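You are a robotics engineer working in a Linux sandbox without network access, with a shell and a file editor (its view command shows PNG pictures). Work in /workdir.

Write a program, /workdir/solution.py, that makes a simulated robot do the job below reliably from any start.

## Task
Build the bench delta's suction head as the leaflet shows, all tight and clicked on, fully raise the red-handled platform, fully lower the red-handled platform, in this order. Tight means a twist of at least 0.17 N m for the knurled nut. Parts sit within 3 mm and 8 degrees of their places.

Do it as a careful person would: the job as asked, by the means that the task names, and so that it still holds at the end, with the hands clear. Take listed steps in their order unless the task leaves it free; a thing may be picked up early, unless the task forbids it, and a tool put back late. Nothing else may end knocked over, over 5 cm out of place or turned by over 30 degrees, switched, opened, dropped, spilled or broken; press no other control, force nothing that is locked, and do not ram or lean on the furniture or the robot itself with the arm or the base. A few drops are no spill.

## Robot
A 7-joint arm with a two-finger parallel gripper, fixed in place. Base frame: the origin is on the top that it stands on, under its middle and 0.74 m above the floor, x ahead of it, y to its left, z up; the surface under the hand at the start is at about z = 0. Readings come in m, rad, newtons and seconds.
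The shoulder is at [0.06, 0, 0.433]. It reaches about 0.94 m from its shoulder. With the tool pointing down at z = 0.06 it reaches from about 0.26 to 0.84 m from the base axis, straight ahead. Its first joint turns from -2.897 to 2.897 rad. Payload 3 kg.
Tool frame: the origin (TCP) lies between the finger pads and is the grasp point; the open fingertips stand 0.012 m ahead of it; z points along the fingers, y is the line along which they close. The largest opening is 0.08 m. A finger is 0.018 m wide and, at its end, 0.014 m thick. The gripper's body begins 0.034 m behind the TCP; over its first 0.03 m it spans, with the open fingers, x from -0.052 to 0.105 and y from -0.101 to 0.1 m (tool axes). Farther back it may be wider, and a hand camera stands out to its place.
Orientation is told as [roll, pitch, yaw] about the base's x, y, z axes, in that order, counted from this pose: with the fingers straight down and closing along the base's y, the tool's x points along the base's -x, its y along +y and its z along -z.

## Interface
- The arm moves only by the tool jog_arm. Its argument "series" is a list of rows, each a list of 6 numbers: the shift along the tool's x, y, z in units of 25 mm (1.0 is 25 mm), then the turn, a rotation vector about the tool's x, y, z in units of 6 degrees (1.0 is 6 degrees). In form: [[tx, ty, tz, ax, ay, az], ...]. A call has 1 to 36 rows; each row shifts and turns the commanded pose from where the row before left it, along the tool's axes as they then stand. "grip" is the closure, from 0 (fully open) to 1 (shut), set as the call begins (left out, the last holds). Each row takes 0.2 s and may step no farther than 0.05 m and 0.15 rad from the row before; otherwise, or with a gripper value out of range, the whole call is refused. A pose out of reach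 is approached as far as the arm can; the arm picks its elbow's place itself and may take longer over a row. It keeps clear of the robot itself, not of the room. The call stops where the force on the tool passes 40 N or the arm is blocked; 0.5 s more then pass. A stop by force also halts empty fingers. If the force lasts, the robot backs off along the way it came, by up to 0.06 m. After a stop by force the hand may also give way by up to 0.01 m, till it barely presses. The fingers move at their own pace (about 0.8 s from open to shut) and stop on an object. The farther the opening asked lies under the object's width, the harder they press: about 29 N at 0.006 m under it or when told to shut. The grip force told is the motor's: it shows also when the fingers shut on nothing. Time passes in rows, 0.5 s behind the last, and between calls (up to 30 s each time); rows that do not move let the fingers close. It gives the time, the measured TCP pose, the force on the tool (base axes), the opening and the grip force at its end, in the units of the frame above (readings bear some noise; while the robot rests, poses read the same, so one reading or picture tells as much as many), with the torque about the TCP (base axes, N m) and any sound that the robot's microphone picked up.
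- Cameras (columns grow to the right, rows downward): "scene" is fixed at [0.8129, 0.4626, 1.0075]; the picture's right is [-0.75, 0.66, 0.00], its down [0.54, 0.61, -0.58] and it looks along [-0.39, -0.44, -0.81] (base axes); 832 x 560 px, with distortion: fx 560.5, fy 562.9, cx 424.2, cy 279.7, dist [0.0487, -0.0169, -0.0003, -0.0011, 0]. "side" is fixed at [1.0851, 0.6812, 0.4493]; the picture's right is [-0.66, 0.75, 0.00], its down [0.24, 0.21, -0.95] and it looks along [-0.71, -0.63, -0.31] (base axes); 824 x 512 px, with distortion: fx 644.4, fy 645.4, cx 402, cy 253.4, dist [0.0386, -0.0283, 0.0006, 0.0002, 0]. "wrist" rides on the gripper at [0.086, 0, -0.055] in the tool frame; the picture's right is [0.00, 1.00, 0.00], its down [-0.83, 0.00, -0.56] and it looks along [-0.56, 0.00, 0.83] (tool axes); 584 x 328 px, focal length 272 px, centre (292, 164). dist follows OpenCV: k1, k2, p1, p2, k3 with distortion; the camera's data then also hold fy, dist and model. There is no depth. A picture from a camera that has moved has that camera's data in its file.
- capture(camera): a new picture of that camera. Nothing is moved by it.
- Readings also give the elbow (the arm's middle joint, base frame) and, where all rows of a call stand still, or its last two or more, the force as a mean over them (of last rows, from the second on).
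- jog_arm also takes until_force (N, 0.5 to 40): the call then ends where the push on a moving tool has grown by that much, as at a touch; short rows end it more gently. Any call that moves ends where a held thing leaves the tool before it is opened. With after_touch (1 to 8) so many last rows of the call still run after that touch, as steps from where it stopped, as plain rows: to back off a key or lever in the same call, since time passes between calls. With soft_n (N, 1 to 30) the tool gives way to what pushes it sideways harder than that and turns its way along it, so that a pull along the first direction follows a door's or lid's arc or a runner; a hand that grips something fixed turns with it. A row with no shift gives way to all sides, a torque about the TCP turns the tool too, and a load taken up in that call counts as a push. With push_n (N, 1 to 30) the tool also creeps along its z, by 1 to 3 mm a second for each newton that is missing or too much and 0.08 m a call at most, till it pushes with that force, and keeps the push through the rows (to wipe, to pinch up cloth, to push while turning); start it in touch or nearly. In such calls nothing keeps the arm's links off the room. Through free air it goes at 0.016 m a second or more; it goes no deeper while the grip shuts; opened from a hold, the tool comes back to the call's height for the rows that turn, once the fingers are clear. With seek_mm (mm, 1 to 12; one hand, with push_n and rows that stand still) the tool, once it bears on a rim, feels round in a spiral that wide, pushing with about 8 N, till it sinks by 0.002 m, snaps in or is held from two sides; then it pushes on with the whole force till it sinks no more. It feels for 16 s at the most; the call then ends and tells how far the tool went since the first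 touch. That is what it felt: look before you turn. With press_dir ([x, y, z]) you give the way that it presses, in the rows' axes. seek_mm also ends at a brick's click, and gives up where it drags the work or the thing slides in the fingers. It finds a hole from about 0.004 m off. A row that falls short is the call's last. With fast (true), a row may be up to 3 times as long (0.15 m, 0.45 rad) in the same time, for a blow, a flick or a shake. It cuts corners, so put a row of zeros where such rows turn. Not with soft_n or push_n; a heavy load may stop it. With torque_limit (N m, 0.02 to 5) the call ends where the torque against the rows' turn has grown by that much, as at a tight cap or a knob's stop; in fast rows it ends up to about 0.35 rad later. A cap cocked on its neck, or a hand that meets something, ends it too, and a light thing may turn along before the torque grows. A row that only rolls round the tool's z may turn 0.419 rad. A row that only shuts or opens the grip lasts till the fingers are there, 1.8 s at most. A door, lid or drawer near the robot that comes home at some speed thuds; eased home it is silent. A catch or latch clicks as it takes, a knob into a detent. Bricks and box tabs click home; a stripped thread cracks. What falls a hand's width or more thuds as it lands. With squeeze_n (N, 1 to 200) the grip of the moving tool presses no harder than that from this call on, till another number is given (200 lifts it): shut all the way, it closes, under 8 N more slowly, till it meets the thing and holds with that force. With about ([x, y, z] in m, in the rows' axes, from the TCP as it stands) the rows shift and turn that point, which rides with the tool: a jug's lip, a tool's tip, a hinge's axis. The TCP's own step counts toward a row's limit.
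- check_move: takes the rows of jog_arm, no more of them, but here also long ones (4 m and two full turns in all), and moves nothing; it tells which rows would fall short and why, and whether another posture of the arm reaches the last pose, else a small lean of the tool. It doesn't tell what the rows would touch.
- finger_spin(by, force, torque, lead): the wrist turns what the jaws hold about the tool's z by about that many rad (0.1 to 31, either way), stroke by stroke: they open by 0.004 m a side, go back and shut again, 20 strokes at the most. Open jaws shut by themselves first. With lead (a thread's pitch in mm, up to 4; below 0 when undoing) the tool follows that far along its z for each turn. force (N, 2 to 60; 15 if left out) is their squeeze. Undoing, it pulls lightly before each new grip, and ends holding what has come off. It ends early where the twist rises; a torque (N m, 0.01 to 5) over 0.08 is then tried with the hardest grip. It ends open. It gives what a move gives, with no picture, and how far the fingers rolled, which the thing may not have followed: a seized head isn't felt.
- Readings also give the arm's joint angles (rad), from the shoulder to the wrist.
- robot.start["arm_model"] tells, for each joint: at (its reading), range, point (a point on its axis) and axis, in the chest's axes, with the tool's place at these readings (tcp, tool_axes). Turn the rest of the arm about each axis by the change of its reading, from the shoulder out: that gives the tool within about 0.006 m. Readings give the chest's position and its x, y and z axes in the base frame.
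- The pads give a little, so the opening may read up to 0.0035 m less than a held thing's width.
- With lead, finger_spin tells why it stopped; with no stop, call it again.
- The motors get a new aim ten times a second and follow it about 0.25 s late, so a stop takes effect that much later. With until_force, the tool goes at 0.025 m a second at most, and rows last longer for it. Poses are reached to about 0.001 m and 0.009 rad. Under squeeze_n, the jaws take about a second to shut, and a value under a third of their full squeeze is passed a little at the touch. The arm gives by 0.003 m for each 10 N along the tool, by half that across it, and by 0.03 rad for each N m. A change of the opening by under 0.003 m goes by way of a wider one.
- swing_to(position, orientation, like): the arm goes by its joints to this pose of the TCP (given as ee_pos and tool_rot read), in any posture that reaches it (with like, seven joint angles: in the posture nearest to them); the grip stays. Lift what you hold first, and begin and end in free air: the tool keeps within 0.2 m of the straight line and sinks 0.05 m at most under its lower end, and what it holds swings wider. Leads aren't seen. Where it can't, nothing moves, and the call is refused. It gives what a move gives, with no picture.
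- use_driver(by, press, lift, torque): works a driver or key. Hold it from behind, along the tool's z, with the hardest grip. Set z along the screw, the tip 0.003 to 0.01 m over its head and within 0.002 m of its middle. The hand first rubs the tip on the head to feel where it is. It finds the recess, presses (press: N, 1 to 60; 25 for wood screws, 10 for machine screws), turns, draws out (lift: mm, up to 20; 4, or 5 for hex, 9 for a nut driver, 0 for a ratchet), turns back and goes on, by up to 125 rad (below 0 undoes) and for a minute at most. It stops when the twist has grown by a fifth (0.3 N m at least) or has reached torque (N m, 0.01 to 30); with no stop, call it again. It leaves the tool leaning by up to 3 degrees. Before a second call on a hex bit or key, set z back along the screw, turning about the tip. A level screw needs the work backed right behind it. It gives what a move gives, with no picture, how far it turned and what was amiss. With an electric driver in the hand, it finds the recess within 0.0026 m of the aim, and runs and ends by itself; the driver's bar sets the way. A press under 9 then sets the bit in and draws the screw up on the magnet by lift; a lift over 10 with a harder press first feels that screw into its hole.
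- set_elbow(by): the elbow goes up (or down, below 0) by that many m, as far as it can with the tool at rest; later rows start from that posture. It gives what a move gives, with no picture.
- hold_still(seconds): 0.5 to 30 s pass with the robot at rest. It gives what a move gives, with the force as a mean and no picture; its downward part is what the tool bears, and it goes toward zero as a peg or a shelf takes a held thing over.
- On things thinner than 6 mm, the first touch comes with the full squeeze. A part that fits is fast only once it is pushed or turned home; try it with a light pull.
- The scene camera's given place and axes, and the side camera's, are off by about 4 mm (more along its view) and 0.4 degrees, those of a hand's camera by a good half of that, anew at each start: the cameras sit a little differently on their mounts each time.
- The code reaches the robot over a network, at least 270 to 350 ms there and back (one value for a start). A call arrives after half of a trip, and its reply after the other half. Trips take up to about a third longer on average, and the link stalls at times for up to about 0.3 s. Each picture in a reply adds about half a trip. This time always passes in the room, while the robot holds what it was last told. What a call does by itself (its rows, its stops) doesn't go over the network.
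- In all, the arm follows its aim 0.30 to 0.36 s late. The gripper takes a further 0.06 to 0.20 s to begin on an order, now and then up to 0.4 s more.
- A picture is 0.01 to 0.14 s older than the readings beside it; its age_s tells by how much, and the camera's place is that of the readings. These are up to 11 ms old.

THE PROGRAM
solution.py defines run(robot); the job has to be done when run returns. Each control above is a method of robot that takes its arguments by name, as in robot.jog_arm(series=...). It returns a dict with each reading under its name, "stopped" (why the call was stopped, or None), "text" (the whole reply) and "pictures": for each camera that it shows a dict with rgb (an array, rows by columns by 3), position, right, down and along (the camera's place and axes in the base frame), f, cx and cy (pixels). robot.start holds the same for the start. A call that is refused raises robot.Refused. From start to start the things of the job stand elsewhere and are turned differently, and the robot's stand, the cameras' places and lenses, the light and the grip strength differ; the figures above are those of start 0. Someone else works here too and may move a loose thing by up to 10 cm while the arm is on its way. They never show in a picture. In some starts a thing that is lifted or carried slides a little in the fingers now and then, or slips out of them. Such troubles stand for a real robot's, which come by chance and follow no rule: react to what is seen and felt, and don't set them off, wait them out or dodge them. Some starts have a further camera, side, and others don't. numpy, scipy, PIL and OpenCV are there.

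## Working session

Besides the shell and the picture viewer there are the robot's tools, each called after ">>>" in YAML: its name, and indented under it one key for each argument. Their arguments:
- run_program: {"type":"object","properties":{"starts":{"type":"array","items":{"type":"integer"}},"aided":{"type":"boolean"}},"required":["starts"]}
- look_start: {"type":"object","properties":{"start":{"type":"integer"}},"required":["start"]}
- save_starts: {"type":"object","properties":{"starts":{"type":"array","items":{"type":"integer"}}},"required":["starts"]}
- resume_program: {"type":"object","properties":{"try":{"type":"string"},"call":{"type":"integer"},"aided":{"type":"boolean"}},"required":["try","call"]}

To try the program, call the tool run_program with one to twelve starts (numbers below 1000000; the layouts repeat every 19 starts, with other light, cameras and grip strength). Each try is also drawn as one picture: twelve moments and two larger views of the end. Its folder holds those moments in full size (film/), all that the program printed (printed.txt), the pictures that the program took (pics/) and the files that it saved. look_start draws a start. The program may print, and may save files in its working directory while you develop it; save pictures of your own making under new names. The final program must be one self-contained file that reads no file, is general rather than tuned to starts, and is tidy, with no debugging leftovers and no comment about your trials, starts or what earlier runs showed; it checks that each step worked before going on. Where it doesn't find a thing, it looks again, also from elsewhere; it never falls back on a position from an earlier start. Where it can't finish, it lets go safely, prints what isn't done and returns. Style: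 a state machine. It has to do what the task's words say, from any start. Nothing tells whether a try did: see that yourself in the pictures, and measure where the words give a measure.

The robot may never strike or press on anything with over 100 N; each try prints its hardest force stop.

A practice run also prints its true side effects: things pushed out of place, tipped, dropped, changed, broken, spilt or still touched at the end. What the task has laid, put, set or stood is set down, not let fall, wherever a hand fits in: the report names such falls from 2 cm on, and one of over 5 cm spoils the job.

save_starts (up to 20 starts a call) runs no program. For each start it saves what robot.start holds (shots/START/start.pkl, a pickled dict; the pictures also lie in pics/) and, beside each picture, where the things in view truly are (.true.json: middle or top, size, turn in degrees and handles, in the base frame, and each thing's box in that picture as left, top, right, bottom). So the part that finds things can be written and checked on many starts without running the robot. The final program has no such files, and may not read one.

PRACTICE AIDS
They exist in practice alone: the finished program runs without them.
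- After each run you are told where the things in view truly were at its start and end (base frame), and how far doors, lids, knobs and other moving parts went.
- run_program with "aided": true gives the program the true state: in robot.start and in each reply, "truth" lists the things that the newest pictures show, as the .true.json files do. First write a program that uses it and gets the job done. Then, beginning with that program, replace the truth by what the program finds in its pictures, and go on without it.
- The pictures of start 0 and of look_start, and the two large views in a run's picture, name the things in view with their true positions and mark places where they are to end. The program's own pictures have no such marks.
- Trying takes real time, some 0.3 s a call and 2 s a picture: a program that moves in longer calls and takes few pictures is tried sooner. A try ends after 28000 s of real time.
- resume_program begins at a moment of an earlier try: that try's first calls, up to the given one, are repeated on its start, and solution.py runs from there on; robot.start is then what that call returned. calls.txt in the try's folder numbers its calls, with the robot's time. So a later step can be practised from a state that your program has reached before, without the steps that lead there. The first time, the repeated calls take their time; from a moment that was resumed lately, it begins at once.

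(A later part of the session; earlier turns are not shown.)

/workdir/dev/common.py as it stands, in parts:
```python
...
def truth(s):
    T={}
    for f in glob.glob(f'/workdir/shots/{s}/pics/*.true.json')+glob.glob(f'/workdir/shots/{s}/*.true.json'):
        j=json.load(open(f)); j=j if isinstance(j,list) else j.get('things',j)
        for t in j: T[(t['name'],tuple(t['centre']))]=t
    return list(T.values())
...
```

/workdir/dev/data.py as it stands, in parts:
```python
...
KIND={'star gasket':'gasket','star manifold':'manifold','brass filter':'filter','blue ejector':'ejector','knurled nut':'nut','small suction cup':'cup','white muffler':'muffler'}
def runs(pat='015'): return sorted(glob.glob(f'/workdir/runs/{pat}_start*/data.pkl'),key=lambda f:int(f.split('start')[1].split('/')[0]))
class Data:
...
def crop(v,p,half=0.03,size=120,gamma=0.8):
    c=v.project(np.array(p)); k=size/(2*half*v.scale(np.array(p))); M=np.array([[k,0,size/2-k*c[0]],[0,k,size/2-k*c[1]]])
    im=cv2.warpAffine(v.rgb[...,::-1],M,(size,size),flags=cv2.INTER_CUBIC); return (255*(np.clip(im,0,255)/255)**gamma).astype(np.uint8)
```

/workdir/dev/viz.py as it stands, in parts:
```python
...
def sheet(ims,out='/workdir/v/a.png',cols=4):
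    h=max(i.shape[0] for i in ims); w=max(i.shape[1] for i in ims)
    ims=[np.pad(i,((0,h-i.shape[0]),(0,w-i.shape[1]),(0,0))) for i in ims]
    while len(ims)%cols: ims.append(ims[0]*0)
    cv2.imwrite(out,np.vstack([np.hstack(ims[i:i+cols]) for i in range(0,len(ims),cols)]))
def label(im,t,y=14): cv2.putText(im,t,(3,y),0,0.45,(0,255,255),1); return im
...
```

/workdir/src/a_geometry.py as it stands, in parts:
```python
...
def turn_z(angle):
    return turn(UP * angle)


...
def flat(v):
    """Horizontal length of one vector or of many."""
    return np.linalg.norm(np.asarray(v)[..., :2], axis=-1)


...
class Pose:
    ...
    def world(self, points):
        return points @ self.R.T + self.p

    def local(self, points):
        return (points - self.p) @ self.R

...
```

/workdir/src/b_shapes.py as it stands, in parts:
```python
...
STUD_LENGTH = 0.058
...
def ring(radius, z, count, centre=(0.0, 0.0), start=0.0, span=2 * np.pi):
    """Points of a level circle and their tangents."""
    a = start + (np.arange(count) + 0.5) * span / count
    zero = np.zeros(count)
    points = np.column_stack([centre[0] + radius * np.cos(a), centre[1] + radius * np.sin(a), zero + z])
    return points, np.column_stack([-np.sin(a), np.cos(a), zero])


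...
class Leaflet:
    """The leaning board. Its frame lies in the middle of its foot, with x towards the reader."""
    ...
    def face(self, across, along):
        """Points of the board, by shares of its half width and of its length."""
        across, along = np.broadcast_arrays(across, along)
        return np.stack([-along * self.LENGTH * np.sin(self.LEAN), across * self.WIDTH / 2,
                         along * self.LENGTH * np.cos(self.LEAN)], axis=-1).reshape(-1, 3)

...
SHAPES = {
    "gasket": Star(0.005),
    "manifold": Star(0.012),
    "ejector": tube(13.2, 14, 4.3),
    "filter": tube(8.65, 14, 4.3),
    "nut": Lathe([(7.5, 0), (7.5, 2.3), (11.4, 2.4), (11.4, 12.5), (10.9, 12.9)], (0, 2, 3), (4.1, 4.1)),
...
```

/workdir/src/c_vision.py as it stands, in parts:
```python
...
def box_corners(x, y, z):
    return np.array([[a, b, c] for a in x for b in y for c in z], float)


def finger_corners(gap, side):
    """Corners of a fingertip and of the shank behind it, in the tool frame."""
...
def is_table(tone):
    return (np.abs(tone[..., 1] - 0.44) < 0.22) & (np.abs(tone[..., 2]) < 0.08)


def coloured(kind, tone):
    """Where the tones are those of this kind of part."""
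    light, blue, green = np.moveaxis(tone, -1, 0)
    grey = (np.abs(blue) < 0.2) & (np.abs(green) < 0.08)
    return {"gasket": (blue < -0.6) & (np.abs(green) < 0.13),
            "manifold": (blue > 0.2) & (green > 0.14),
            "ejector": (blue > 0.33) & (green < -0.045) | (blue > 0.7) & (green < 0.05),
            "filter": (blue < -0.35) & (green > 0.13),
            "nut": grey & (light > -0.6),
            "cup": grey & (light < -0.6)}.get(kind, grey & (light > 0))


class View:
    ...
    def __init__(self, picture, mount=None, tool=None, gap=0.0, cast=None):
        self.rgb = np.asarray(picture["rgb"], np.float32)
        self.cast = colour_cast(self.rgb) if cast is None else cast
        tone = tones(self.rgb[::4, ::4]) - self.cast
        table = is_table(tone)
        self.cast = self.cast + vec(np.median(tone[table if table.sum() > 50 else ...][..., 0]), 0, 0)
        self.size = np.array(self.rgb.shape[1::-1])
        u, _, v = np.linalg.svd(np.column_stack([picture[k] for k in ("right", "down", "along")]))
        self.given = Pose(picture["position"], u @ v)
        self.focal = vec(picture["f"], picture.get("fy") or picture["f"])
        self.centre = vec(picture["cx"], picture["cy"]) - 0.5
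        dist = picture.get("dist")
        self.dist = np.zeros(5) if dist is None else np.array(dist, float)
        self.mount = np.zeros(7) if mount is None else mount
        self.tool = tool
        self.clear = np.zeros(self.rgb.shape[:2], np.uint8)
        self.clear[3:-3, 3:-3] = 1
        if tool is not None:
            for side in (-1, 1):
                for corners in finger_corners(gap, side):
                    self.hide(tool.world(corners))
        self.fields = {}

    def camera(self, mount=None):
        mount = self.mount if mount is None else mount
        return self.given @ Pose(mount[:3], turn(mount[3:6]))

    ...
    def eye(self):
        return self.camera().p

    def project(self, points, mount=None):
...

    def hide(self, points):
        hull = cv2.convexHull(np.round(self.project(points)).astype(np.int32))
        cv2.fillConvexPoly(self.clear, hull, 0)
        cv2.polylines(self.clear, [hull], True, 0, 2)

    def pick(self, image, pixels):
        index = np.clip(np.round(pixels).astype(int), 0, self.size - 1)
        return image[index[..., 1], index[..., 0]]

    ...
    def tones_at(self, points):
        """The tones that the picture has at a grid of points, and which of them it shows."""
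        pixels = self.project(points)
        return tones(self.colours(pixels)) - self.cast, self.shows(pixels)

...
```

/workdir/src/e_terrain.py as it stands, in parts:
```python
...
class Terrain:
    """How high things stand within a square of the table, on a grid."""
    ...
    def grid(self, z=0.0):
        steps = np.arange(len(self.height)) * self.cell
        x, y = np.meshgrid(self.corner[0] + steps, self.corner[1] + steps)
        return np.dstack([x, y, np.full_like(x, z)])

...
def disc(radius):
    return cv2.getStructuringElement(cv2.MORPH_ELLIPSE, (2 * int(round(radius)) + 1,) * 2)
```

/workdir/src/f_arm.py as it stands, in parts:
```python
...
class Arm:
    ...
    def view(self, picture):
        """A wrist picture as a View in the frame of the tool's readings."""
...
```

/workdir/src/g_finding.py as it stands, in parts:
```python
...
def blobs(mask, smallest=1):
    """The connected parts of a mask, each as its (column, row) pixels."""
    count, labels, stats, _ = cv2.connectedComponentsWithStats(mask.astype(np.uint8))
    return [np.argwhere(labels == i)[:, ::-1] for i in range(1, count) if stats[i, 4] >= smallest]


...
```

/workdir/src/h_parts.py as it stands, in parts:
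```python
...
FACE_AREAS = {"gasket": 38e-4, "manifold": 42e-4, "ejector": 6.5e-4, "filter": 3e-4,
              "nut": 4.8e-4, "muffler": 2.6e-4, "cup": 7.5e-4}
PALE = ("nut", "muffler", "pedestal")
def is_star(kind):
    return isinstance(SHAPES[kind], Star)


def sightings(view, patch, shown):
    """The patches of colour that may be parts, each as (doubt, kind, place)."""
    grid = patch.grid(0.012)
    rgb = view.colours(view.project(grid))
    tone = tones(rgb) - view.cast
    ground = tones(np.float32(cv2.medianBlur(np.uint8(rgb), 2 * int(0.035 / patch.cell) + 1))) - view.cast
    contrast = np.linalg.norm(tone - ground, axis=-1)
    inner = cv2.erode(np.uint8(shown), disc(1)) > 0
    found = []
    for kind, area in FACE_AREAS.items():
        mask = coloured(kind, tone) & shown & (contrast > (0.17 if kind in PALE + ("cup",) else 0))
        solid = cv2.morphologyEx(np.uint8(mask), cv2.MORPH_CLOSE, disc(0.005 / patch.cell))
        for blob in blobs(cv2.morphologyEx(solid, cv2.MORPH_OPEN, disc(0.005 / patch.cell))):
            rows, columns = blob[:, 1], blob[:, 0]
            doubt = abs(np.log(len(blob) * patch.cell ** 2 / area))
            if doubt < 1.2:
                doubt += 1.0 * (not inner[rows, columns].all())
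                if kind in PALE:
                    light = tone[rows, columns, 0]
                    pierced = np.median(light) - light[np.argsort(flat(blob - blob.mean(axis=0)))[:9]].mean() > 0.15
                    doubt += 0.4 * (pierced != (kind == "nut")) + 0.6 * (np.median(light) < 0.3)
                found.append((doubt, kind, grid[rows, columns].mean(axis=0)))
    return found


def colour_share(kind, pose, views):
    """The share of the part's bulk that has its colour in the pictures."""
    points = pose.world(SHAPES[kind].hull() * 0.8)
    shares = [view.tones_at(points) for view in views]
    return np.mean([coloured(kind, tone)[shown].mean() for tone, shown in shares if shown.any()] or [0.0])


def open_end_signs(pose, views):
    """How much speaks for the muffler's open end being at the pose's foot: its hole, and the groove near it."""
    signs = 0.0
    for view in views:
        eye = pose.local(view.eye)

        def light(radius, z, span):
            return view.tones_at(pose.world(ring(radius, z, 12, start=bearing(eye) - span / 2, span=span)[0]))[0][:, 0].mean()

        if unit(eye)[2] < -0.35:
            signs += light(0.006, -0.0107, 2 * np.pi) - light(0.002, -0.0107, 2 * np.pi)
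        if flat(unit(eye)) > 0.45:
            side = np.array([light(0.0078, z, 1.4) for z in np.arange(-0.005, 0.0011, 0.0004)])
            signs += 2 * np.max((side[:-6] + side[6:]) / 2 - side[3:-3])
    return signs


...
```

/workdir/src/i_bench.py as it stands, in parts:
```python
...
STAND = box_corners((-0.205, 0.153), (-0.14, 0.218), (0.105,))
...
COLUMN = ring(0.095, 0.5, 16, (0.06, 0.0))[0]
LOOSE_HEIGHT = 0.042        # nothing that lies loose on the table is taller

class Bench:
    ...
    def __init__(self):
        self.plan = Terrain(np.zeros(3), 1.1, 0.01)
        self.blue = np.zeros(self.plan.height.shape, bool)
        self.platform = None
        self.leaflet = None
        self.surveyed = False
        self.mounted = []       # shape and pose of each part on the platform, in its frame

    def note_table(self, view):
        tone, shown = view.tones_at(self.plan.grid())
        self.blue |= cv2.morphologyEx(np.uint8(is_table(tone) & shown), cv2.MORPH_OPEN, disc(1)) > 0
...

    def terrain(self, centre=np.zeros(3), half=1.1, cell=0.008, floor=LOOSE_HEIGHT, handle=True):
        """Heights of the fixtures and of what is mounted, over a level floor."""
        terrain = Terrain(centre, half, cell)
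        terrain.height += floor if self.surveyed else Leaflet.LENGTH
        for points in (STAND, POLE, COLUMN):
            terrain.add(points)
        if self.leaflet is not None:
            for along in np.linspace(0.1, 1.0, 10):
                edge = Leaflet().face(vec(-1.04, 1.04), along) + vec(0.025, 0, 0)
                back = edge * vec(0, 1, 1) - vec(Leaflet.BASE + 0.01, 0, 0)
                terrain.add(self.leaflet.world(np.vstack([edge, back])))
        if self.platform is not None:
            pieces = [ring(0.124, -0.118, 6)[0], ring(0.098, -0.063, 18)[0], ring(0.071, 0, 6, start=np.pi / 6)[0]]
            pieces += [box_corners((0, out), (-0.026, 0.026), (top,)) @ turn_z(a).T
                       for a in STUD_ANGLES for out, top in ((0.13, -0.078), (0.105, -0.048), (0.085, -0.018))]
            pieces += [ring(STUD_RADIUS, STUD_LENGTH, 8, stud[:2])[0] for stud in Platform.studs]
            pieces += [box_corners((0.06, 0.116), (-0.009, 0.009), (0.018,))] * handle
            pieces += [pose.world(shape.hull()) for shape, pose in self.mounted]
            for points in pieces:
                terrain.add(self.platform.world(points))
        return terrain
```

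```bash
cd /workdir; python - <<'E'
s=open('src/h_parts.py').read()
s=s.replace('''            signs += light(0.006, -0.0107, 2 * np.pi) - light(0.002, -0.0107, 2 * np.pi)''','''            signs += 3 * (light(0.006, -0.0107, 2 * np.pi) - light(0.002, -0.0107, 2 * np.pi) - 0.06)''')
s=s.replace("signs += 2 * np.max(","signs += np.max(")
open('src/h_parts.py','w').write(s)
s=open('src/c_vision.py').read()
s=s.replace('''        self.clear = np.zeros(self.rgb.shape[:2], np.uint8)
        self.clear[3:-3, 3:-3] = 1
        if tool is not None:
            for side in (-1, 1):
                for corners in finger_corners(gap, side):
                    self.hide(tool.world(corners))
''','''        self.clear = np.zeros(self.rgb.shape[:2], np.uint8)
        self.clear[3:-3, 3:-3] = 1
        if tool is not None:
            self.clear = self.clear_of([tool.world(piece) for side in (-1, 1) for piece in finger_corners(gap, side)])
''')
a=s.index('    def hide(self'); b=s.index('    def pick(self')
s=s[:a]+'''    def clear_of(self, bodies):
        """The pixels that neither the fingers nor these bodies hide."""
        clear = self.clear.copy()
        for points in bodies:
            hull = cv2.convexHull(np.round(self.project(points)).astype(np.int32))
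            cv2.fillConvexPoly(clear, hull, 0)
            cv2.polylines(clear, [hull], True, 0, 2)
        return clear

'''+s[b:]
open('src/c_vision.py','w').write(s)
s=open('src/i_bench.py').read()
s=s.replace('''        self.mounted = []       # shape and pose of each part on the platform, in its frame
''','''        self.mounted = []       # shape and pose of each part on the platform, in its frame
        self.sighted = []       # doubt, kind and place of what may be a loose part
        self.ruled_out = []     # kind and place of what turned out to be none
''')
s=s.replace('''    def terrain(self,''','''    def open_ground(self, view, grid):
        """Which points of a grid on the table the picture shows, and not too flatly."""
        bodies = [np.vstack([STAND, STAND * vec(1, 1, 0)]), np.vstack([COLUMN * vec(1, 1, 0.5), COLUMN * vec(1, 1, 0.2)])]
        if self.platform is not None:
            top = np.vstack([ring(0.072, STUD_LENGTH, 12)[0], HANDLE_BLOCK])
            bodies.append(self.platform.world(np.vstack([ring(0.124, -0.138, 6)[0], ring(0.124, -0.118, 6)[0], top])))
        if self.leaflet is not None:
            board = Leaflet().face(vec(-1.04, 1.04), vec(0, 1)[:, None])
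            bodies.append(self.leaflet.world(np.vstack([board + vec(0.01, 0, 0), board[:2] - vec(Leaflet.BASE, 0, 0)])))
        in_front = [points for points in bodies if (view.camera().local(points)[:, 2] > 0.01).all()]
        shown = view.pick(view.clear_of(in_front), view.project(grid)) > 0
        return shown & (flat(grid - view.eye) < 1.1 * view.eye[2]) & self.plan.at(self.on_table, grid)

    def note_parts(self, view):
        """Enters and returns what a picture shows of loose parts."""
        patch = Terrain(view.eye, 1.1 * view.eye[2], 0.002)
        fresh = [(doubt + flat(place - view.eye), kind, place)
                 for doubt, kind, place in sightings(view, patch, self.open_ground(view, patch.grid(0.012)))
                 if not any(kind == other and flat(place - there) < 0.012 for other, there in self.ruled_out)]
        kept = []
        for doubt, kind, place in sorted(fresh + self.sighted, key=lambda item: item[0]):
            if not any(kind == other and flat(place - there) < 0.9 * SHAPES[kind].radius + 0.005 for _, other, there in kept):
                kept.append((doubt, kind, place))
        self.sighted = kept
        return fresh

    def forget(self, place, radius):
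        self.sighted = [item for item in self.sighted if flat(item[2] - place) > radius]

    def terrain(self,''')
s=s.replace("[box_corners((0.06, 0.116), (-0.009, 0.009), (0.018,))] * handle","[HANDLE_BLOCK] * handle")
s=s.replace("LOOSE_HEIGHT = 0.042","HANDLE_BLOCK = box_corners((0.06, 0.116), (-0.009, 0.009), (0.018,))\nLOOSE_HEIGHT = 0.042")
open('src/i_bench.py','w').write(s)
E
cat > dev/t17.py <<'E'
from data import *
for f in runs():
    D=Data(f); b=D.bench; t0=time.time()
    for v in D.survey: b.note_parts(v)
    dt=time.time()-t0; T=truth(D.n); out=[]
    for kind in FACE_AREAS:
        tr=[np.array(t['centre']) for t in T if KIND.get(t['name'])==kind]; row=''
        S=[s for s in b.sighted if s[1]==kind]; hit=set()
        for d,_,p in S:
            e=[flat(p-c) for c in tr]; i=int(np.argmin(e)); ok=e[i]<(0.03 if is_star(kind) else 0.012)
            row+=('%.1f'%d+('' if ok and i not in hit else '*' if ok else 'x'))+' '; 
            if ok: hit.add(i)
        out.append(f"{kind[:3]}[{row.strip()}]"+('MISS' if len(hit)<len(tr) else ''))
    print(D.n,'%.1fs'%dt,*out)
E
cd dev; python t17.py;  python t14.py | cut -c1-400 | grep -v "^[a-z]* min"
```

```text
0 2.9s gas[0.2] man[0.1] eje[0.1] fil[0.1 0.1 0.2] nut[0.2 0.2 0.2 0.2 0.7x 1.2x 1.2x 1.3x 1.4x 1.4x 1.4x 1.6x 1.7x 1.7x 1.7x 1.8x 1.8x 1.9x 1.9x 2.1x 2.1x 2.2x 2.3x 2.3x 2.3x 2.3x 2.4x 2.7x 2.8x 2.8x 3.0x] muf[0.2 0.2x 0.3* 0.3x 0.4x 0.5x 0.5x 0.9x 1.0x 1.0x 1.0x 1.0x 1.1x 1.2x 1.2x 1.2x 1.2x 1.3x 1.4x 1.5x 1.5x 2.4x] cup[0.1 0.3 0.4]
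1 2.6s gas[0.3] man[0.3] eje[0.2] fil[0.1 0.1 0.4] nut[0.2 0.2 0.3 0.3 0.7x 1.2x 1.4x 1.4x 1.5x 1.6x 1.6x 1.6x 1.7x 1.8x 1.8x 1.8x 1.9x 2.0x 2.1x 2.1x 2.1x 2.2x 2.2x 2.2x 2.2x 2.3x 2.3x 2.4x 2.4x 2.5x 2.5x 2.6x 2.6x 2.7x 2.7x 2.9x 3.3x 3.6x] muf[0.1 0.8x 0.9x 1.0x 1.0x 1.1x 1.2x 1.3x 1.3x 1.3x 1.3x 1.3x 1.7x 1.8x 1.9x 2.1x 2.1x 3.1x] cup[0.2 0.3 0.4 1.4x 1.9x]
2 2.0s gas[0.2] man[0.2] eje[0.3] fil[0.3 0.3 0.4] nut[0.1 0.2 0.4 1.0x 1.3x 1.4x 1.5x 1.5x 1.5x 1.7x 1.8x 1.9x 2.0 2.1x 2.1x 2.2x 2.2x 2.3x 2.3x 2.3x 2.4x 2.5x 2.5x 2.7x] muf[0.1 1.1x 1.1x 1.2x 1.2x 1.2x 1.2x 1.4x 1.4x 1.5x 1.5x 1.7x 1.7x 1.9x 2.4x] cup[0.3 0.4 0.4]
5 2.7s gas[0.3] man[0.2] eje[0.2] fil[0.1 0.3 0.6] nut[0.1 0.2 0.2 0.3 0.9x 1.2x 1.3x 1.4x 1.5x 1.5x 1.6x 1.6x 1.8x 2.1x 2.2x 2.2x 2.2x 2.2x 2.3x 2.3x 2.3x 2.4x 2.6x 2.7x 2.7x 2.9x 3.1x] muf[0.2 0.3x 1.1x 1.1x 1.1x 1.1x 1.3x 1.3x 1.4x 1.6x 1.8x 1.9x 2.0x 2.3x 2.5x 2.5x] cup[0.1 0.3 0.4]
6 2.6s gas[0.3] man[0.1] eje[0.3] fil[0.2 0.3 0.4] nut[0.5 0.6 0.7x 0.8x 1.1x 1.2x 1.3 1.3x 1.4 1.5x 1.5x 1.5x 1.6x 1.6x 1.6x 1.6x 1.7x 1.8x 1.9x 1.9x 1.9x 2.0x 2.2x 2.3x 2.4x 2.5x 2.5x 2.5x 2.8x 2.9x 2.9x 3.1x 3.1x 3.2x 3.3x] muf[0.6 0.9x 1.0x 1.1x 1.1x 1.2x 1.2x 1.3x 1.3x 1.3x 1.3x 1.5x 1.8x 2.3x] cup[0.2 0.3 0.4]
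7 1.8s gas[0.3] man[0.3] eje[0.1] fil[0.1 0.3 0.6] nut[0.1 0.1 0.1 0.2 0.8x 1.5x 1.5x 1.7x 1.8x 1.8x 1.8x 1.9x 1.9x 1.9x 2.0x 2.3x 2.3x 2.4x 2.4x 2.4x 2.6x 2.6x 2.8x] muf[0.3 0.6x 1.1x 1.1x 1.1x 1.2x 1.2x 1.2x 1.7x 1.8x 1.8x 1.9x 2.6x 3.4x] cup[0.2 0.3 0.3]
9 2.2s gas[0.2] man[0.5] eje[0.2] fil[0.1 0.3 0.4] nut[0.2 0.3 0.9x 1.0x 1.1x 1.2 1.2x 1.3 1.3x 1.6x 1.7x 1.7x 1.7x 1.7x 1.7x 1.8x 1.8x 1.8x 1.9x 1.9x 2.0x 2.0x 2.0x 2.1x 2.1x 2.1x 2.2x 2.2x 2.3x 2.3x 2.3x 2.3x 2.4x 2.4x 2.5x 2.5x 2.6x 2.7x 2.7x 3.3x] muf[0.3 0.8x 0.8x 0.9x 1.0x 1.1x 1.1x 1.2x 1.2x 1.3x 1.3x 1.4x 1.4x 1.5x 1.5x 1.5x 1.5x 1.6x 1.6x 1.7x 1.7x 1.9x 1.9x 2.0x 2.1x 2.2x] cup[0.1 0.2 0.2 1.7x]
11 1.9s gas[0.3] man[0.3] eje[0.5] fil[0.3 0.3 0.3] nut[0.1 0.2 0.4 0.6x 0.8x 1.0x 1.3x 1.3x 1.4x 1.4x 1.5x 1.6 1.7x 1.9x 1.9x 1.9x 2.0x 2.1x 2.1x 2.3x 2.3x 2.6x 2.6x 2.9x 3.2x 3.4x 3.4x] muf[0.2 0.5x 0.7x 1.0x 1.1x 1.2x 1.3x 1.5x 1.5x 1.6x 1.9x 2.2x] cup[0.2 0.3 1.9 2.3x]
12 2.3s gas[0.1] man[0.3] eje[0.1] fil[0.1 0.3 0.3] nut[0.1 0.2 0.2 0.3 1.0x 1.4x 1.4x 1.5x 1.6x 1.6x 1.7x 2.0x 2.0x 2.1x 2.1x 2.1x 2.2x 2.2x 2.2x 2.3x 2.5x 2.8x 2.9x 2.9x 3.0x 3.1x] muf[0.2 0.4x 1.0x 1.1x 1.2x 1.2x 1.3x 1.3x 1.3x 1.4x 1.6x 1.7x] cup[0.2 1.0 1.2]
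15 2.8s gas[0.2] man[0.2] eje[0.1] fil[0.1 0.2 0.4] nut[0.2 0.3 0.3 0.3 0.8x 0.9x 1.3x 1.3x 1.3x 1.3x 1.5x 1.5x 1.6x 1.6x 1.8x 1.8x 1.8x 1.9x 2.0x 2.0x 2.0x 2.2x 2.5x 2.5x 2.5x 2.7x 2.8x 2.8x 2.8x 3.0x 3.2x 3.3x 3.5x] muf[0.1 0.9x 0.9x 1.0x 1.1x 1.1x 1.2x 1.2x 1.3x 1.5x 1.5x 1.6x 1.8x 1.8x 1.9x 2.4x 2.5x] cup[0.3 0.3 0.3]
16 2.4s gas[0.2] man[0.1] eje[0.3] fil[0.2 0.2 0.2] nut[0.1 0.3 0.3 0.4 0.8x 1.1x 1.4x 1.5x 1.6x 1.7x 1.7x 1.8x 1.9x 2.0x 2.0x 2.1x 2.1x 2.2x 2.2x 2.3x 2.3x 2.3x 2.5x 3.4x] muf[0.3 1.1x 1.1x 1.1x 1.1x 1.1x 1.1x 1.1x 1.2x 1.4x 1.5x 1.6x 1.7x 1.9x 2.2x 2.2x 2.2x 2.5x 2.7x 2.8x] cup[0.1 0.1 0.3 2.4x]
18 2.2s gas[0.2] man[0.2] eje[0.1] fil[0.1 0.2 0.2] nut[0.2 0.2 0.4 0.6x 0.6x 0.7 1.1x 1.2x 1.3x 1.4x 1.5x 1.6x 1.6x 1.6x 1.6x 1.7x 1.7x 1.8x 1.9x 1.9x 1.9x 1.9x 2.0x 2.1x 2.1x 2.2x 2.2x 2.2x 2.2x 2.4x 2.5x 2.6x 2.6x 2.8x 2.9x 3.0x 3.1x 3.2x] muf[0.2 0.4* 0.4x 0.6x 0.6x 0.8x 0.9x 1.1x 1.1x 1.2x 1.2x 1.2x 1.4x 1.5x 1.6x 2.4x 2.6x 2.9x] cup[0.3 0.3 0.3 2.2x]
  signs [0.1, -0.19]  signs [0.05, -0.29]  signs [0.06, -0.27]  signs [0.13, -0.15]5 filter tilt 90 est 85 m 0.57 rival 0.56 {} err [0.4 0.6 0.2]
  signs [0.39, 0.0]  signs [0.13, -0.14]7 filter tilt 90 est 75 m 0.59 rival 0.52 {} err [ 1.1 -0.1  2. ]
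  signs [0.04, -0.34]  signs [0.03, -0.2]  signs [0.07, -0.25]12 cup tilt 180 est 0 m 0.11 rival 0.09 {} err [-0.5  1.2  2.6]
  signs [0.05, -0.33]  signs [0.08, -0.27]  signs [0.16, -0.12]nut min [ 0.62  0.41  0.16 -0.66 -0.81 -2.36  0.89] med [ 0.82  0.59  0.49 -0.07  0.09 -1.14  1.04] max [ 0.85  0.68  0.61  0.54  0.75 -0.22  1.31]
```

```bash
cd /workdir; python - <<'E'
s=open('src/h_parts.py').read()
a=s.index('def sightings'); b=s.index('def colour_share')
s=s[:a]+'''def opened(mask, kernel):
    return cv2.morphologyEx(np.uint8(mask), cv2.MORPH_OPEN, kernel) > 0


def closed(mask, kernel):
    return cv2.morphologyEx(np.uint8(mask), cv2.MORPH_CLOSE, kernel) > 0


def mats(tone, shown, cell):
    """The wide grey areas of a picture laid onto the table, and what stands out from them."""
    grey, light = coloured("grey", tone) & shown, tone[..., 0]
    wide, filled = np.zeros_like(shown), closed(~is_table(tone) | ~shown, disc(0.003 / cell))
    half = int(0.02 / cell)
    offsets = np.stack(np.meshgrid(*[np.arange(-1.5 * half, 1.5 * half + 1).round()] * 2), axis=-1)
    for angle in np.radians(np.arange(0, 90, 10)):
        wide |= opened(filled, np.uint8(np.abs(offsets @ turn_z(angle)[:2, :2]).max(axis=-1) <= half))
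    wide &= shown
    level = np.where(wide & grey, light, np.median(light[wide & grey]) if (wide & grey).any() else 0)
    ground = cv2.medianBlur(np.uint8(np.clip(128 + 80 * level, 0, 255)), 4 * half + 1) / 80 - 1.6
    return wide, wide & (~grey | (np.abs(light - ground) > 0.22))


def sightings(view, patch, shown):
    """The patches of colour that may be parts, each as (doubt, kind, place)."""
    grid = patch.grid(0.012)
    tone = view.tones_at(grid)[0]
    wide, odd = mats(tone, shown, patch.cell)
    inner = cv2.erode(np.uint8(shown), disc(1)) > 0
    found = []
    for kind, area in FACE_AREAS.items():
        mask = coloured(kind, tone) & shown & (odd | ~wide)
        for blob in blobs(opened(closed(mask, disc(0.005 / patch.cell)), disc(0.005 / patch.cell))):
            rows, columns = blob[:, 1], blob[:, 0]
            doubt, whole = abs(np.log(len(blob) * patch.cell ** 2 / area)), inner[rows, columns].all()
            if doubt > 1.2 or (kind in PALE and not whole):
                continue
            if kind in PALE:
                light = tone[rows, columns, 0]
                pierced = np.median(light) - light[np.argsort(flat(blob - blob.mean(axis=0)))[:9]].mean() > 0.15
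                doubt += 0.5 * (pierced != (kind == "nut")) + 0.3 * (np.median(light) < 0.3)
            found.append((doubt + (not whole), kind, grid[rows, columns].mean(axis=0)))
    return found


'''+s[b:]
open('src/h_parts.py','w').write(s)
s=open('src/c_vision.py').read()
s=s.replace('''            "cup": grey & (light < -0.6)}.get(kind, grey & (light > 0))''','''            "cup": grey & (light < -0.6),
            "grey": grey}.get(kind, grey & (light > 0))''')
open('src/c_vision.py','w').write(s)
s=open('src/i_bench.py').read()
s=s.replace("& (flat(grid - view.eye) < 1.1 * view.eye[2]) & self.plan.at(self.on_table, grid)","& (flat(grid - view.eye) < 1.1 * view.eye[2])")
s=s.replace('''        fresh = [(doubt''','''        on_table = cv2.dilate(np.uint8(self.on_table), disc(1))
        fresh = [(doubt''')
s=s.replace('''                 if not any(kind == other and flat(place - there) < 0.012 for''','''                 if self.plan.at(on_table, place)
                 and not any(kind == other and flat(place - there) < 0.012 for''')
open('src/i_bench.py','w').write(s)
E
cd dev; python t17.py
```

```text
0 3.0s gas[0.2] man[0.1] eje[0.1] fil[0.1 0.1 0.2] nut[0.1 0.2 0.2 0.3 0.9x 0.9x 0.9x 1.0x 1.1x 1.2x 1.5x 1.6x 1.9x 1.9x 1.9x] muf[0.1 0.3x 0.3* 0.4x 0.5x 0.6x 0.7x 0.7x 0.8x 0.9x 1.0x 1.0x 1.2x 1.3x 1.3x 1.3x 1.3x] cup[0.1 0.3 0.4]
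1 2.7s gas[0.3] man[0.3] eje[0.2] fil[0.1 0.1 0.4] nut[0.2 0.2 0.3 0.3 0.8x 0.9x 1.0x 1.1x 1.1x 1.2x 1.3x 1.3x 1.4x 1.5x 1.6x 1.7x 1.7x 1.8x 2.0x 2.3x 2.3x 2.3x] muf[0.1 0.7x 0.7x 0.8x 0.9x 0.9x 1.0x 1.3x 1.3x 1.4x 1.4x 1.4x] cup[0.2 0.3 0.4 1.4x 1.9x]
2 2.2s gas[0.2] man[0.2] eje[0.3] fil[0.3 0.3 0.4] nut[0.1 0.2 0.2 0.4 1.0x 1.0x 1.1x 1.2x 1.2x 1.3x 1.6x 1.7x 1.8x 1.9x 1.9x 1.9x 2.1x 2.2x 2.2x] muf[0.2 0.7x 0.8x 0.9x 0.9x 1.1x 1.2x 1.3x 1.3x 1.3x 1.3x 1.8x] cup[0.3 0.4 0.4]
5 3.0s gas[0.3] man[0.2] eje[0.2] fil[0.1 0.3 0.6] nut[0.1 0.2 0.2 0.2 1.0x 1.1x 1.1x 1.2x 1.3x 1.3x 1.4x 1.4x 1.4x 1.4x 1.5x 1.6x 1.7x 2.4x] muf[0.2 0.3x 0.5* 0.8x 1.1x 1.2x 1.2x 1.2x 1.2x] cup[0.1 0.3 0.4]
6 3.0s gas[0.3] man[0.1] eje[0.3] fil[0.2 0.3 0.4] nut[0.3 0.3 0.8x 0.8x 0.9x 1.0x 1.1x 1.3 1.4x 1.6x 1.7x 1.8x 2.0x]MISS muf[0.6 0.7x 0.9x 0.9x 1.0x 1.1x 1.3x 1.4x 1.4x] cup[0.2 0.3 0.4]
7 2.3s gas[0.3] man[0.3] eje[0.1] fil[0.1 0.3 0.6] nut[0.1 0.1 0.1 0.2 0.9x 1.0x 1.1x 1.2x 1.2x 1.3x 1.4x 1.5x 1.5x 1.6x 1.7x 2.2x] muf[0.2 0.6x 0.8x 0.9x 0.9x 1.2x 1.2x 1.2x 1.3x] cup[0.2 0.3 0.3]
9 2.8s gas[0.2] man[0.5] eje[0.2] fil[0.1 0.3 0.4] nut[0.1 0.3 0.3 0.9x 1.0x 1.2x 1.2x 1.3x 1.4x 1.5x 1.6x 1.6x 1.7x 1.8x 1.8x 1.8x 1.9x 1.9x 1.9x 2.0x 2.1x 2.1x 2.2x 2.2x]MISS muf[0.3 0.8x 0.9x 0.9x 1.1x 1.2x 1.3x 1.3x 1.4x 1.4x 1.4x 1.4x 1.5x 1.6x] cup[0.1 0.2 0.2 1.7x 1.9x]
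11 2.0s gas[0.3] man[0.3] eje[0.5] fil[0.3 0.3 0.3] nut[0.1 0.2 0.4 0.8x 0.9x 1.0x 1.1x 1.1x 1.2x 1.2x 1.3x 1.3x 1.3x 1.4x 1.4x 1.5x 1.6 1.8x 1.8x 1.8x 1.8x 2.0x] muf[0.3 0.6x 0.6x 0.7x 0.9x 1.0x 1.1x 1.2x 1.2x 1.3x 1.4x 1.4x 1.5x] cup[0.2 0.3 1.6x 1.9]
12 2.5s gas[0.1] man[0.3] eje[0.1] fil[0.1 0.3 0.3] nut[0.1 0.2 0.2 0.3 1.0x 1.1x 1.1x 1.1x 1.1x 1.2x 1.3x 1.6x 1.6x 1.8x 2.0x 2.1x] muf[0.2 0.4x 0.7x 0.8x 0.8x 0.8x 1.0x 1.2x 1.3x 1.4x 1.4x 1.6x] cup[0.2 1.0 1.2 2.4x]
15 3.6s gas[0.2] man[0.2] eje[0.1] fil[0.1 0.2 0.4] nut[0.1 0.2 0.3 0.3 0.9x 0.9x 1.0x 1.0x 1.1x 1.2x 1.2x 1.4x 1.6x 1.6x 1.7x 1.7x] muf[0.1 0.9x 0.9x 1.0x 1.1x 1.1x 1.2x 1.3x 1.3x 1.4x 1.5x] cup[0.3 0.3 0.3 1.5x 1.8x]
16 2.7s gas[0.2] man[0.1] eje[0.3] fil[0.2 0.2 0.2] nut[0.1 0.1 0.2 0.3 1.0x 1.0x 1.1x 1.2x 1.2x 1.2x 1.4x 1.5x 1.6x 1.7x 1.8x 1.9x 1.9x 2.1x 2.2x 2.2x] muf[0.3 0.8x 0.8x 0.9x 1.2x 1.2x 1.2x 1.2x 1.5x] cup[0.1 0.1 0.3 2.4x]
18 3.3s gas[0.2] man[0.2] eje[0.1] fil[0.1 0.2 0.2] nut[0.2 0.2 0.4 0.5 0.9x 1.1x 1.1x 1.2x 1.3x 1.3x 1.3x 1.4x 1.4x 1.6x 1.6x 1.7x 1.7x 1.8x 1.9x 1.9x 2.0x 2.0x 2.0x 2.2x 2.2x 2.3x 2.3x] muf[0.2 0.4x 0.5x 0.6x 0.7x 0.8x 0.9x 1.0x 1.0x 1.1x 1.2x 1.2x 1.3x 1.3x] cup[0.3 0.3 0.3 2.2x]
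```

```bash
cd /workdir/dev; cat > t18.py <<'E'
from data import *
ims=[]
for f in runs():
    D=Data(f); b=D.bench
    if D.n not in (9,6,18): continue
    for v in D.survey:
        for d,k,p in b.note_parts(v):
            if k=='nut' and d>0.55 and len([1 for i in ims if i[1]==D.n])<20: ims.append((label(crop(v,p,0.04,100),'%d %.1f'%(D.n,d)),D.n))
sheet([i[0] for i in ims],cols=10)
E
python t18.py
```

```text
(no output)
```

View /workdir/v/a.png

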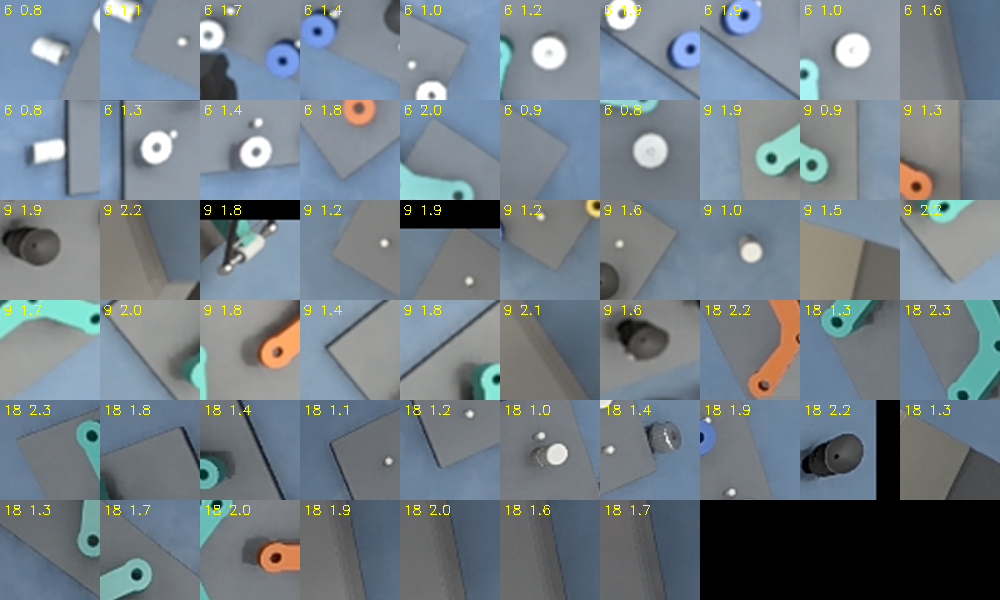

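```bash
cd /workdir; python - <<'E'
s=open('src/h_parts.py').read()
a=s.index('def mats'); b=s.index('def colour_share')
s=s[:a]+'''def median_tones(tone, size):
    return cv2.medianBlur(np.uint8(np.clip(128 + 64 * tone, 0, 255)), size // 2 * 2 + 1) / 64 - 2


def sightings(view, patch, shown):
    """The patches of colour that may be parts, each as (doubt, kind, place)."""
    grid = patch.grid(0.012)
    tone = view.tones_at(grid)[0]
    odd = np.linalg.norm(tone - median_tones(tone, int(0.07 / patch.cell)), axis=-1) > 0.17
    rough = np.abs(tone - median_tones(tone, int(0.014 / patch.cell)))[..., 0]
    inner = cv2.erode(np.uint8(shown), disc(1)) > 0
    smallest = disc(0.005 / patch.cell)
    found = []
    for kind, area in FACE_AREAS.items():
        mask = coloured(kind, tone) & shown & (odd | (kind not in PALE + ("cup",)))
        for blob in blobs(opened(closed(mask, smallest), smallest)):
            cells = blob[:, 1], blob[:, 0]
            doubt = abs(np.log(len(blob) * patch.cell ** 2 / area))
            if doubt > 1.2:
                continue
            if kind in PALE:
                light, middle = tone[cells][:, 0], np.argsort(flat(blob - blob.mean(axis=0)))
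                dull = np.median(light) < 0.35
                if dull and (kind == "muffler" or np.percentile(rough[cells][middle[:len(blob) // 2]], 70) < 0.04):
                    continue
                pierced = np.median(light) - light[middle[:9]].mean() > 0.15
                doubt += 0.5 * dull + 0.7 * (not dull and pierced != (kind == "nut"))
            found.append((doubt + (not inner[cells].all()), kind, grid[cells].mean(axis=0)))
    return found


'''+s[b:]
open('src/h_parts.py','w').write(s)
E
cd dev; python t17.py | sed 's/gas.*nut/nut/'
```

```text
0 3.0s nut[0.1 0.2 0.2 0.2 0.7x 1.2x 1.4x 1.6x 1.8x 1.8x 1.9x 2.0x 2.0x 2.3x 2.4x 2.5x] muf[0.2x 0.2 0.3* 0.4x 0.5x 0.5x 0.7x 0.9x 1.4x 1.5x 1.5x 1.5x 1.5x 1.5x] cup[0.1 0.3 0.4]
1 2.9s nut[0.2 0.2 0.3 0.3 0.8x 0.9x 1.0x 1.2x 1.3x 1.6x 1.6x 1.7x 1.8x 1.8x 1.9x 2.0x 2.0x 2.1x 2.3x 2.3x 2.4x 2.8x 2.8x 2.9x] muf[0.1 0.9x 1.5x 1.6x 1.6x 1.6x 1.7x 1.8x 2.2x] cup[0.2 0.3 0.4 1.4x 1.9x]
2 2.0s nut[0.1 0.2 0.4 0.7x 0.8x 0.9x 1.1x 1.4x 1.5 1.7x 1.8x 1.8x 2.2x] muf[0.2 1.4x 1.5x 1.5x 1.5x] cup[0.3 0.4 0.4]
5 2.6s nut[0.1 0.2 0.2 0.3 0.8x 0.8x 0.9x 1.0x 1.7x 1.7x 1.7x 1.7x 1.8x] muf[0.2 0.3x 1.4x 1.4x 1.4x 1.4x] cup[0.1 0.3 0.4]
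6 2.5s nut[0.4 0.5 0.8 1.0x 1.0x 1.0x 1.1x 1.2 1.2x 1.2x 1.3x 1.4x 1.4x 1.5x 1.6x 1.9x 1.9x 2.0x 2.0x 2.3x 2.4x 2.4x 2.5x 2.6x 2.6x 2.7x 2.8x] muf[0.6 0.9x 1.2x 1.5x 1.6x 1.6x 1.6x 1.7x 1.7x] cup[0.2 0.3 0.4]
7 2.1s nut[0.1 0.1 0.1 0.2 0.9x 0.9x 1.4x 1.9x 1.9x 2.0x 2.1x 2.7x] muf[0.3 0.4x 0.6x 1.1x 1.4x 1.4x 1.4x 1.5x] cup[0.2 0.3 0.3]
9 2.8s nut[0.2 0.3 0.4 0.8x 1.0x 1.1x 1.2x 1.2 1.2x 1.2x 1.4x 1.4x 1.5x 1.6x 1.6x 1.7x 2.0x 2.0x 2.2x 2.8x 2.9x 2.9x] muf[0.3 0.8x 1.4x 1.6x 1.6x 2.1x 2.5x] cup[0.1 0.2 0.2 1.7x]
11 2.1s nut[0.1 0.2 0.3 0.7x 0.8x 1.1 1.1x 1.2x 1.2x 1.4x 1.5x 1.8x 2.4x 2.4x 2.9x] muf[0.2 0.3x 0.5x 0.7x 1.0x 1.1x 1.4x 1.5x 1.5x 1.6x] cup[0.2 0.3 1.9 2.3x]
12 2.4s nut[0.1 0.2 0.2 0.3 1.2x 1.3x 1.5x 1.5x 1.7x 2.2x 2.3x 2.5x 2.6x] muf[0.2 1.0x 1.4x 1.5x 1.5x 1.6x 1.6x] cup[0.2 1.0 1.2]
15 2.9s nut[0.2 0.2 0.2 0.3 0.9x 1.0x 1.1x 1.1x 1.2x 1.7x 1.9x 1.9x 2.0x 2.0x 2.0x 2.5x 2.8x 3.1x 3.1x] muf[0.1 0.9x 1.4x 1.5x 1.5x 1.6x 1.7x 1.8x 1.9x] cup[0.3 0.3 0.3 1.3x 1.3x]
16 2.4s nut[0.1 0.3 0.3 0.4 0.8x 0.8x 1.5x 1.6x 1.8x 1.9x 2.1x 3.0x] muf[0.3 1.0x 1.0x 1.4x 1.4x 1.4x 1.4x 1.4x 2.3x] cup[0.1 0.1 0.3 2.4x]
18 2.3s nut[0.1 0.2 0.4 0.5 0.9x 1.2x 1.4x 1.5x 1.5x 1.7x 1.8x 1.8x 1.9x 2.0x 2.2x 2.6x 2.8x] muf[0.2 0.4* 0.4x 0.6x 0.6x 1.4x 1.5x 1.5x 1.5x] cup[0.3 0.3 0.3 2.2x]
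```

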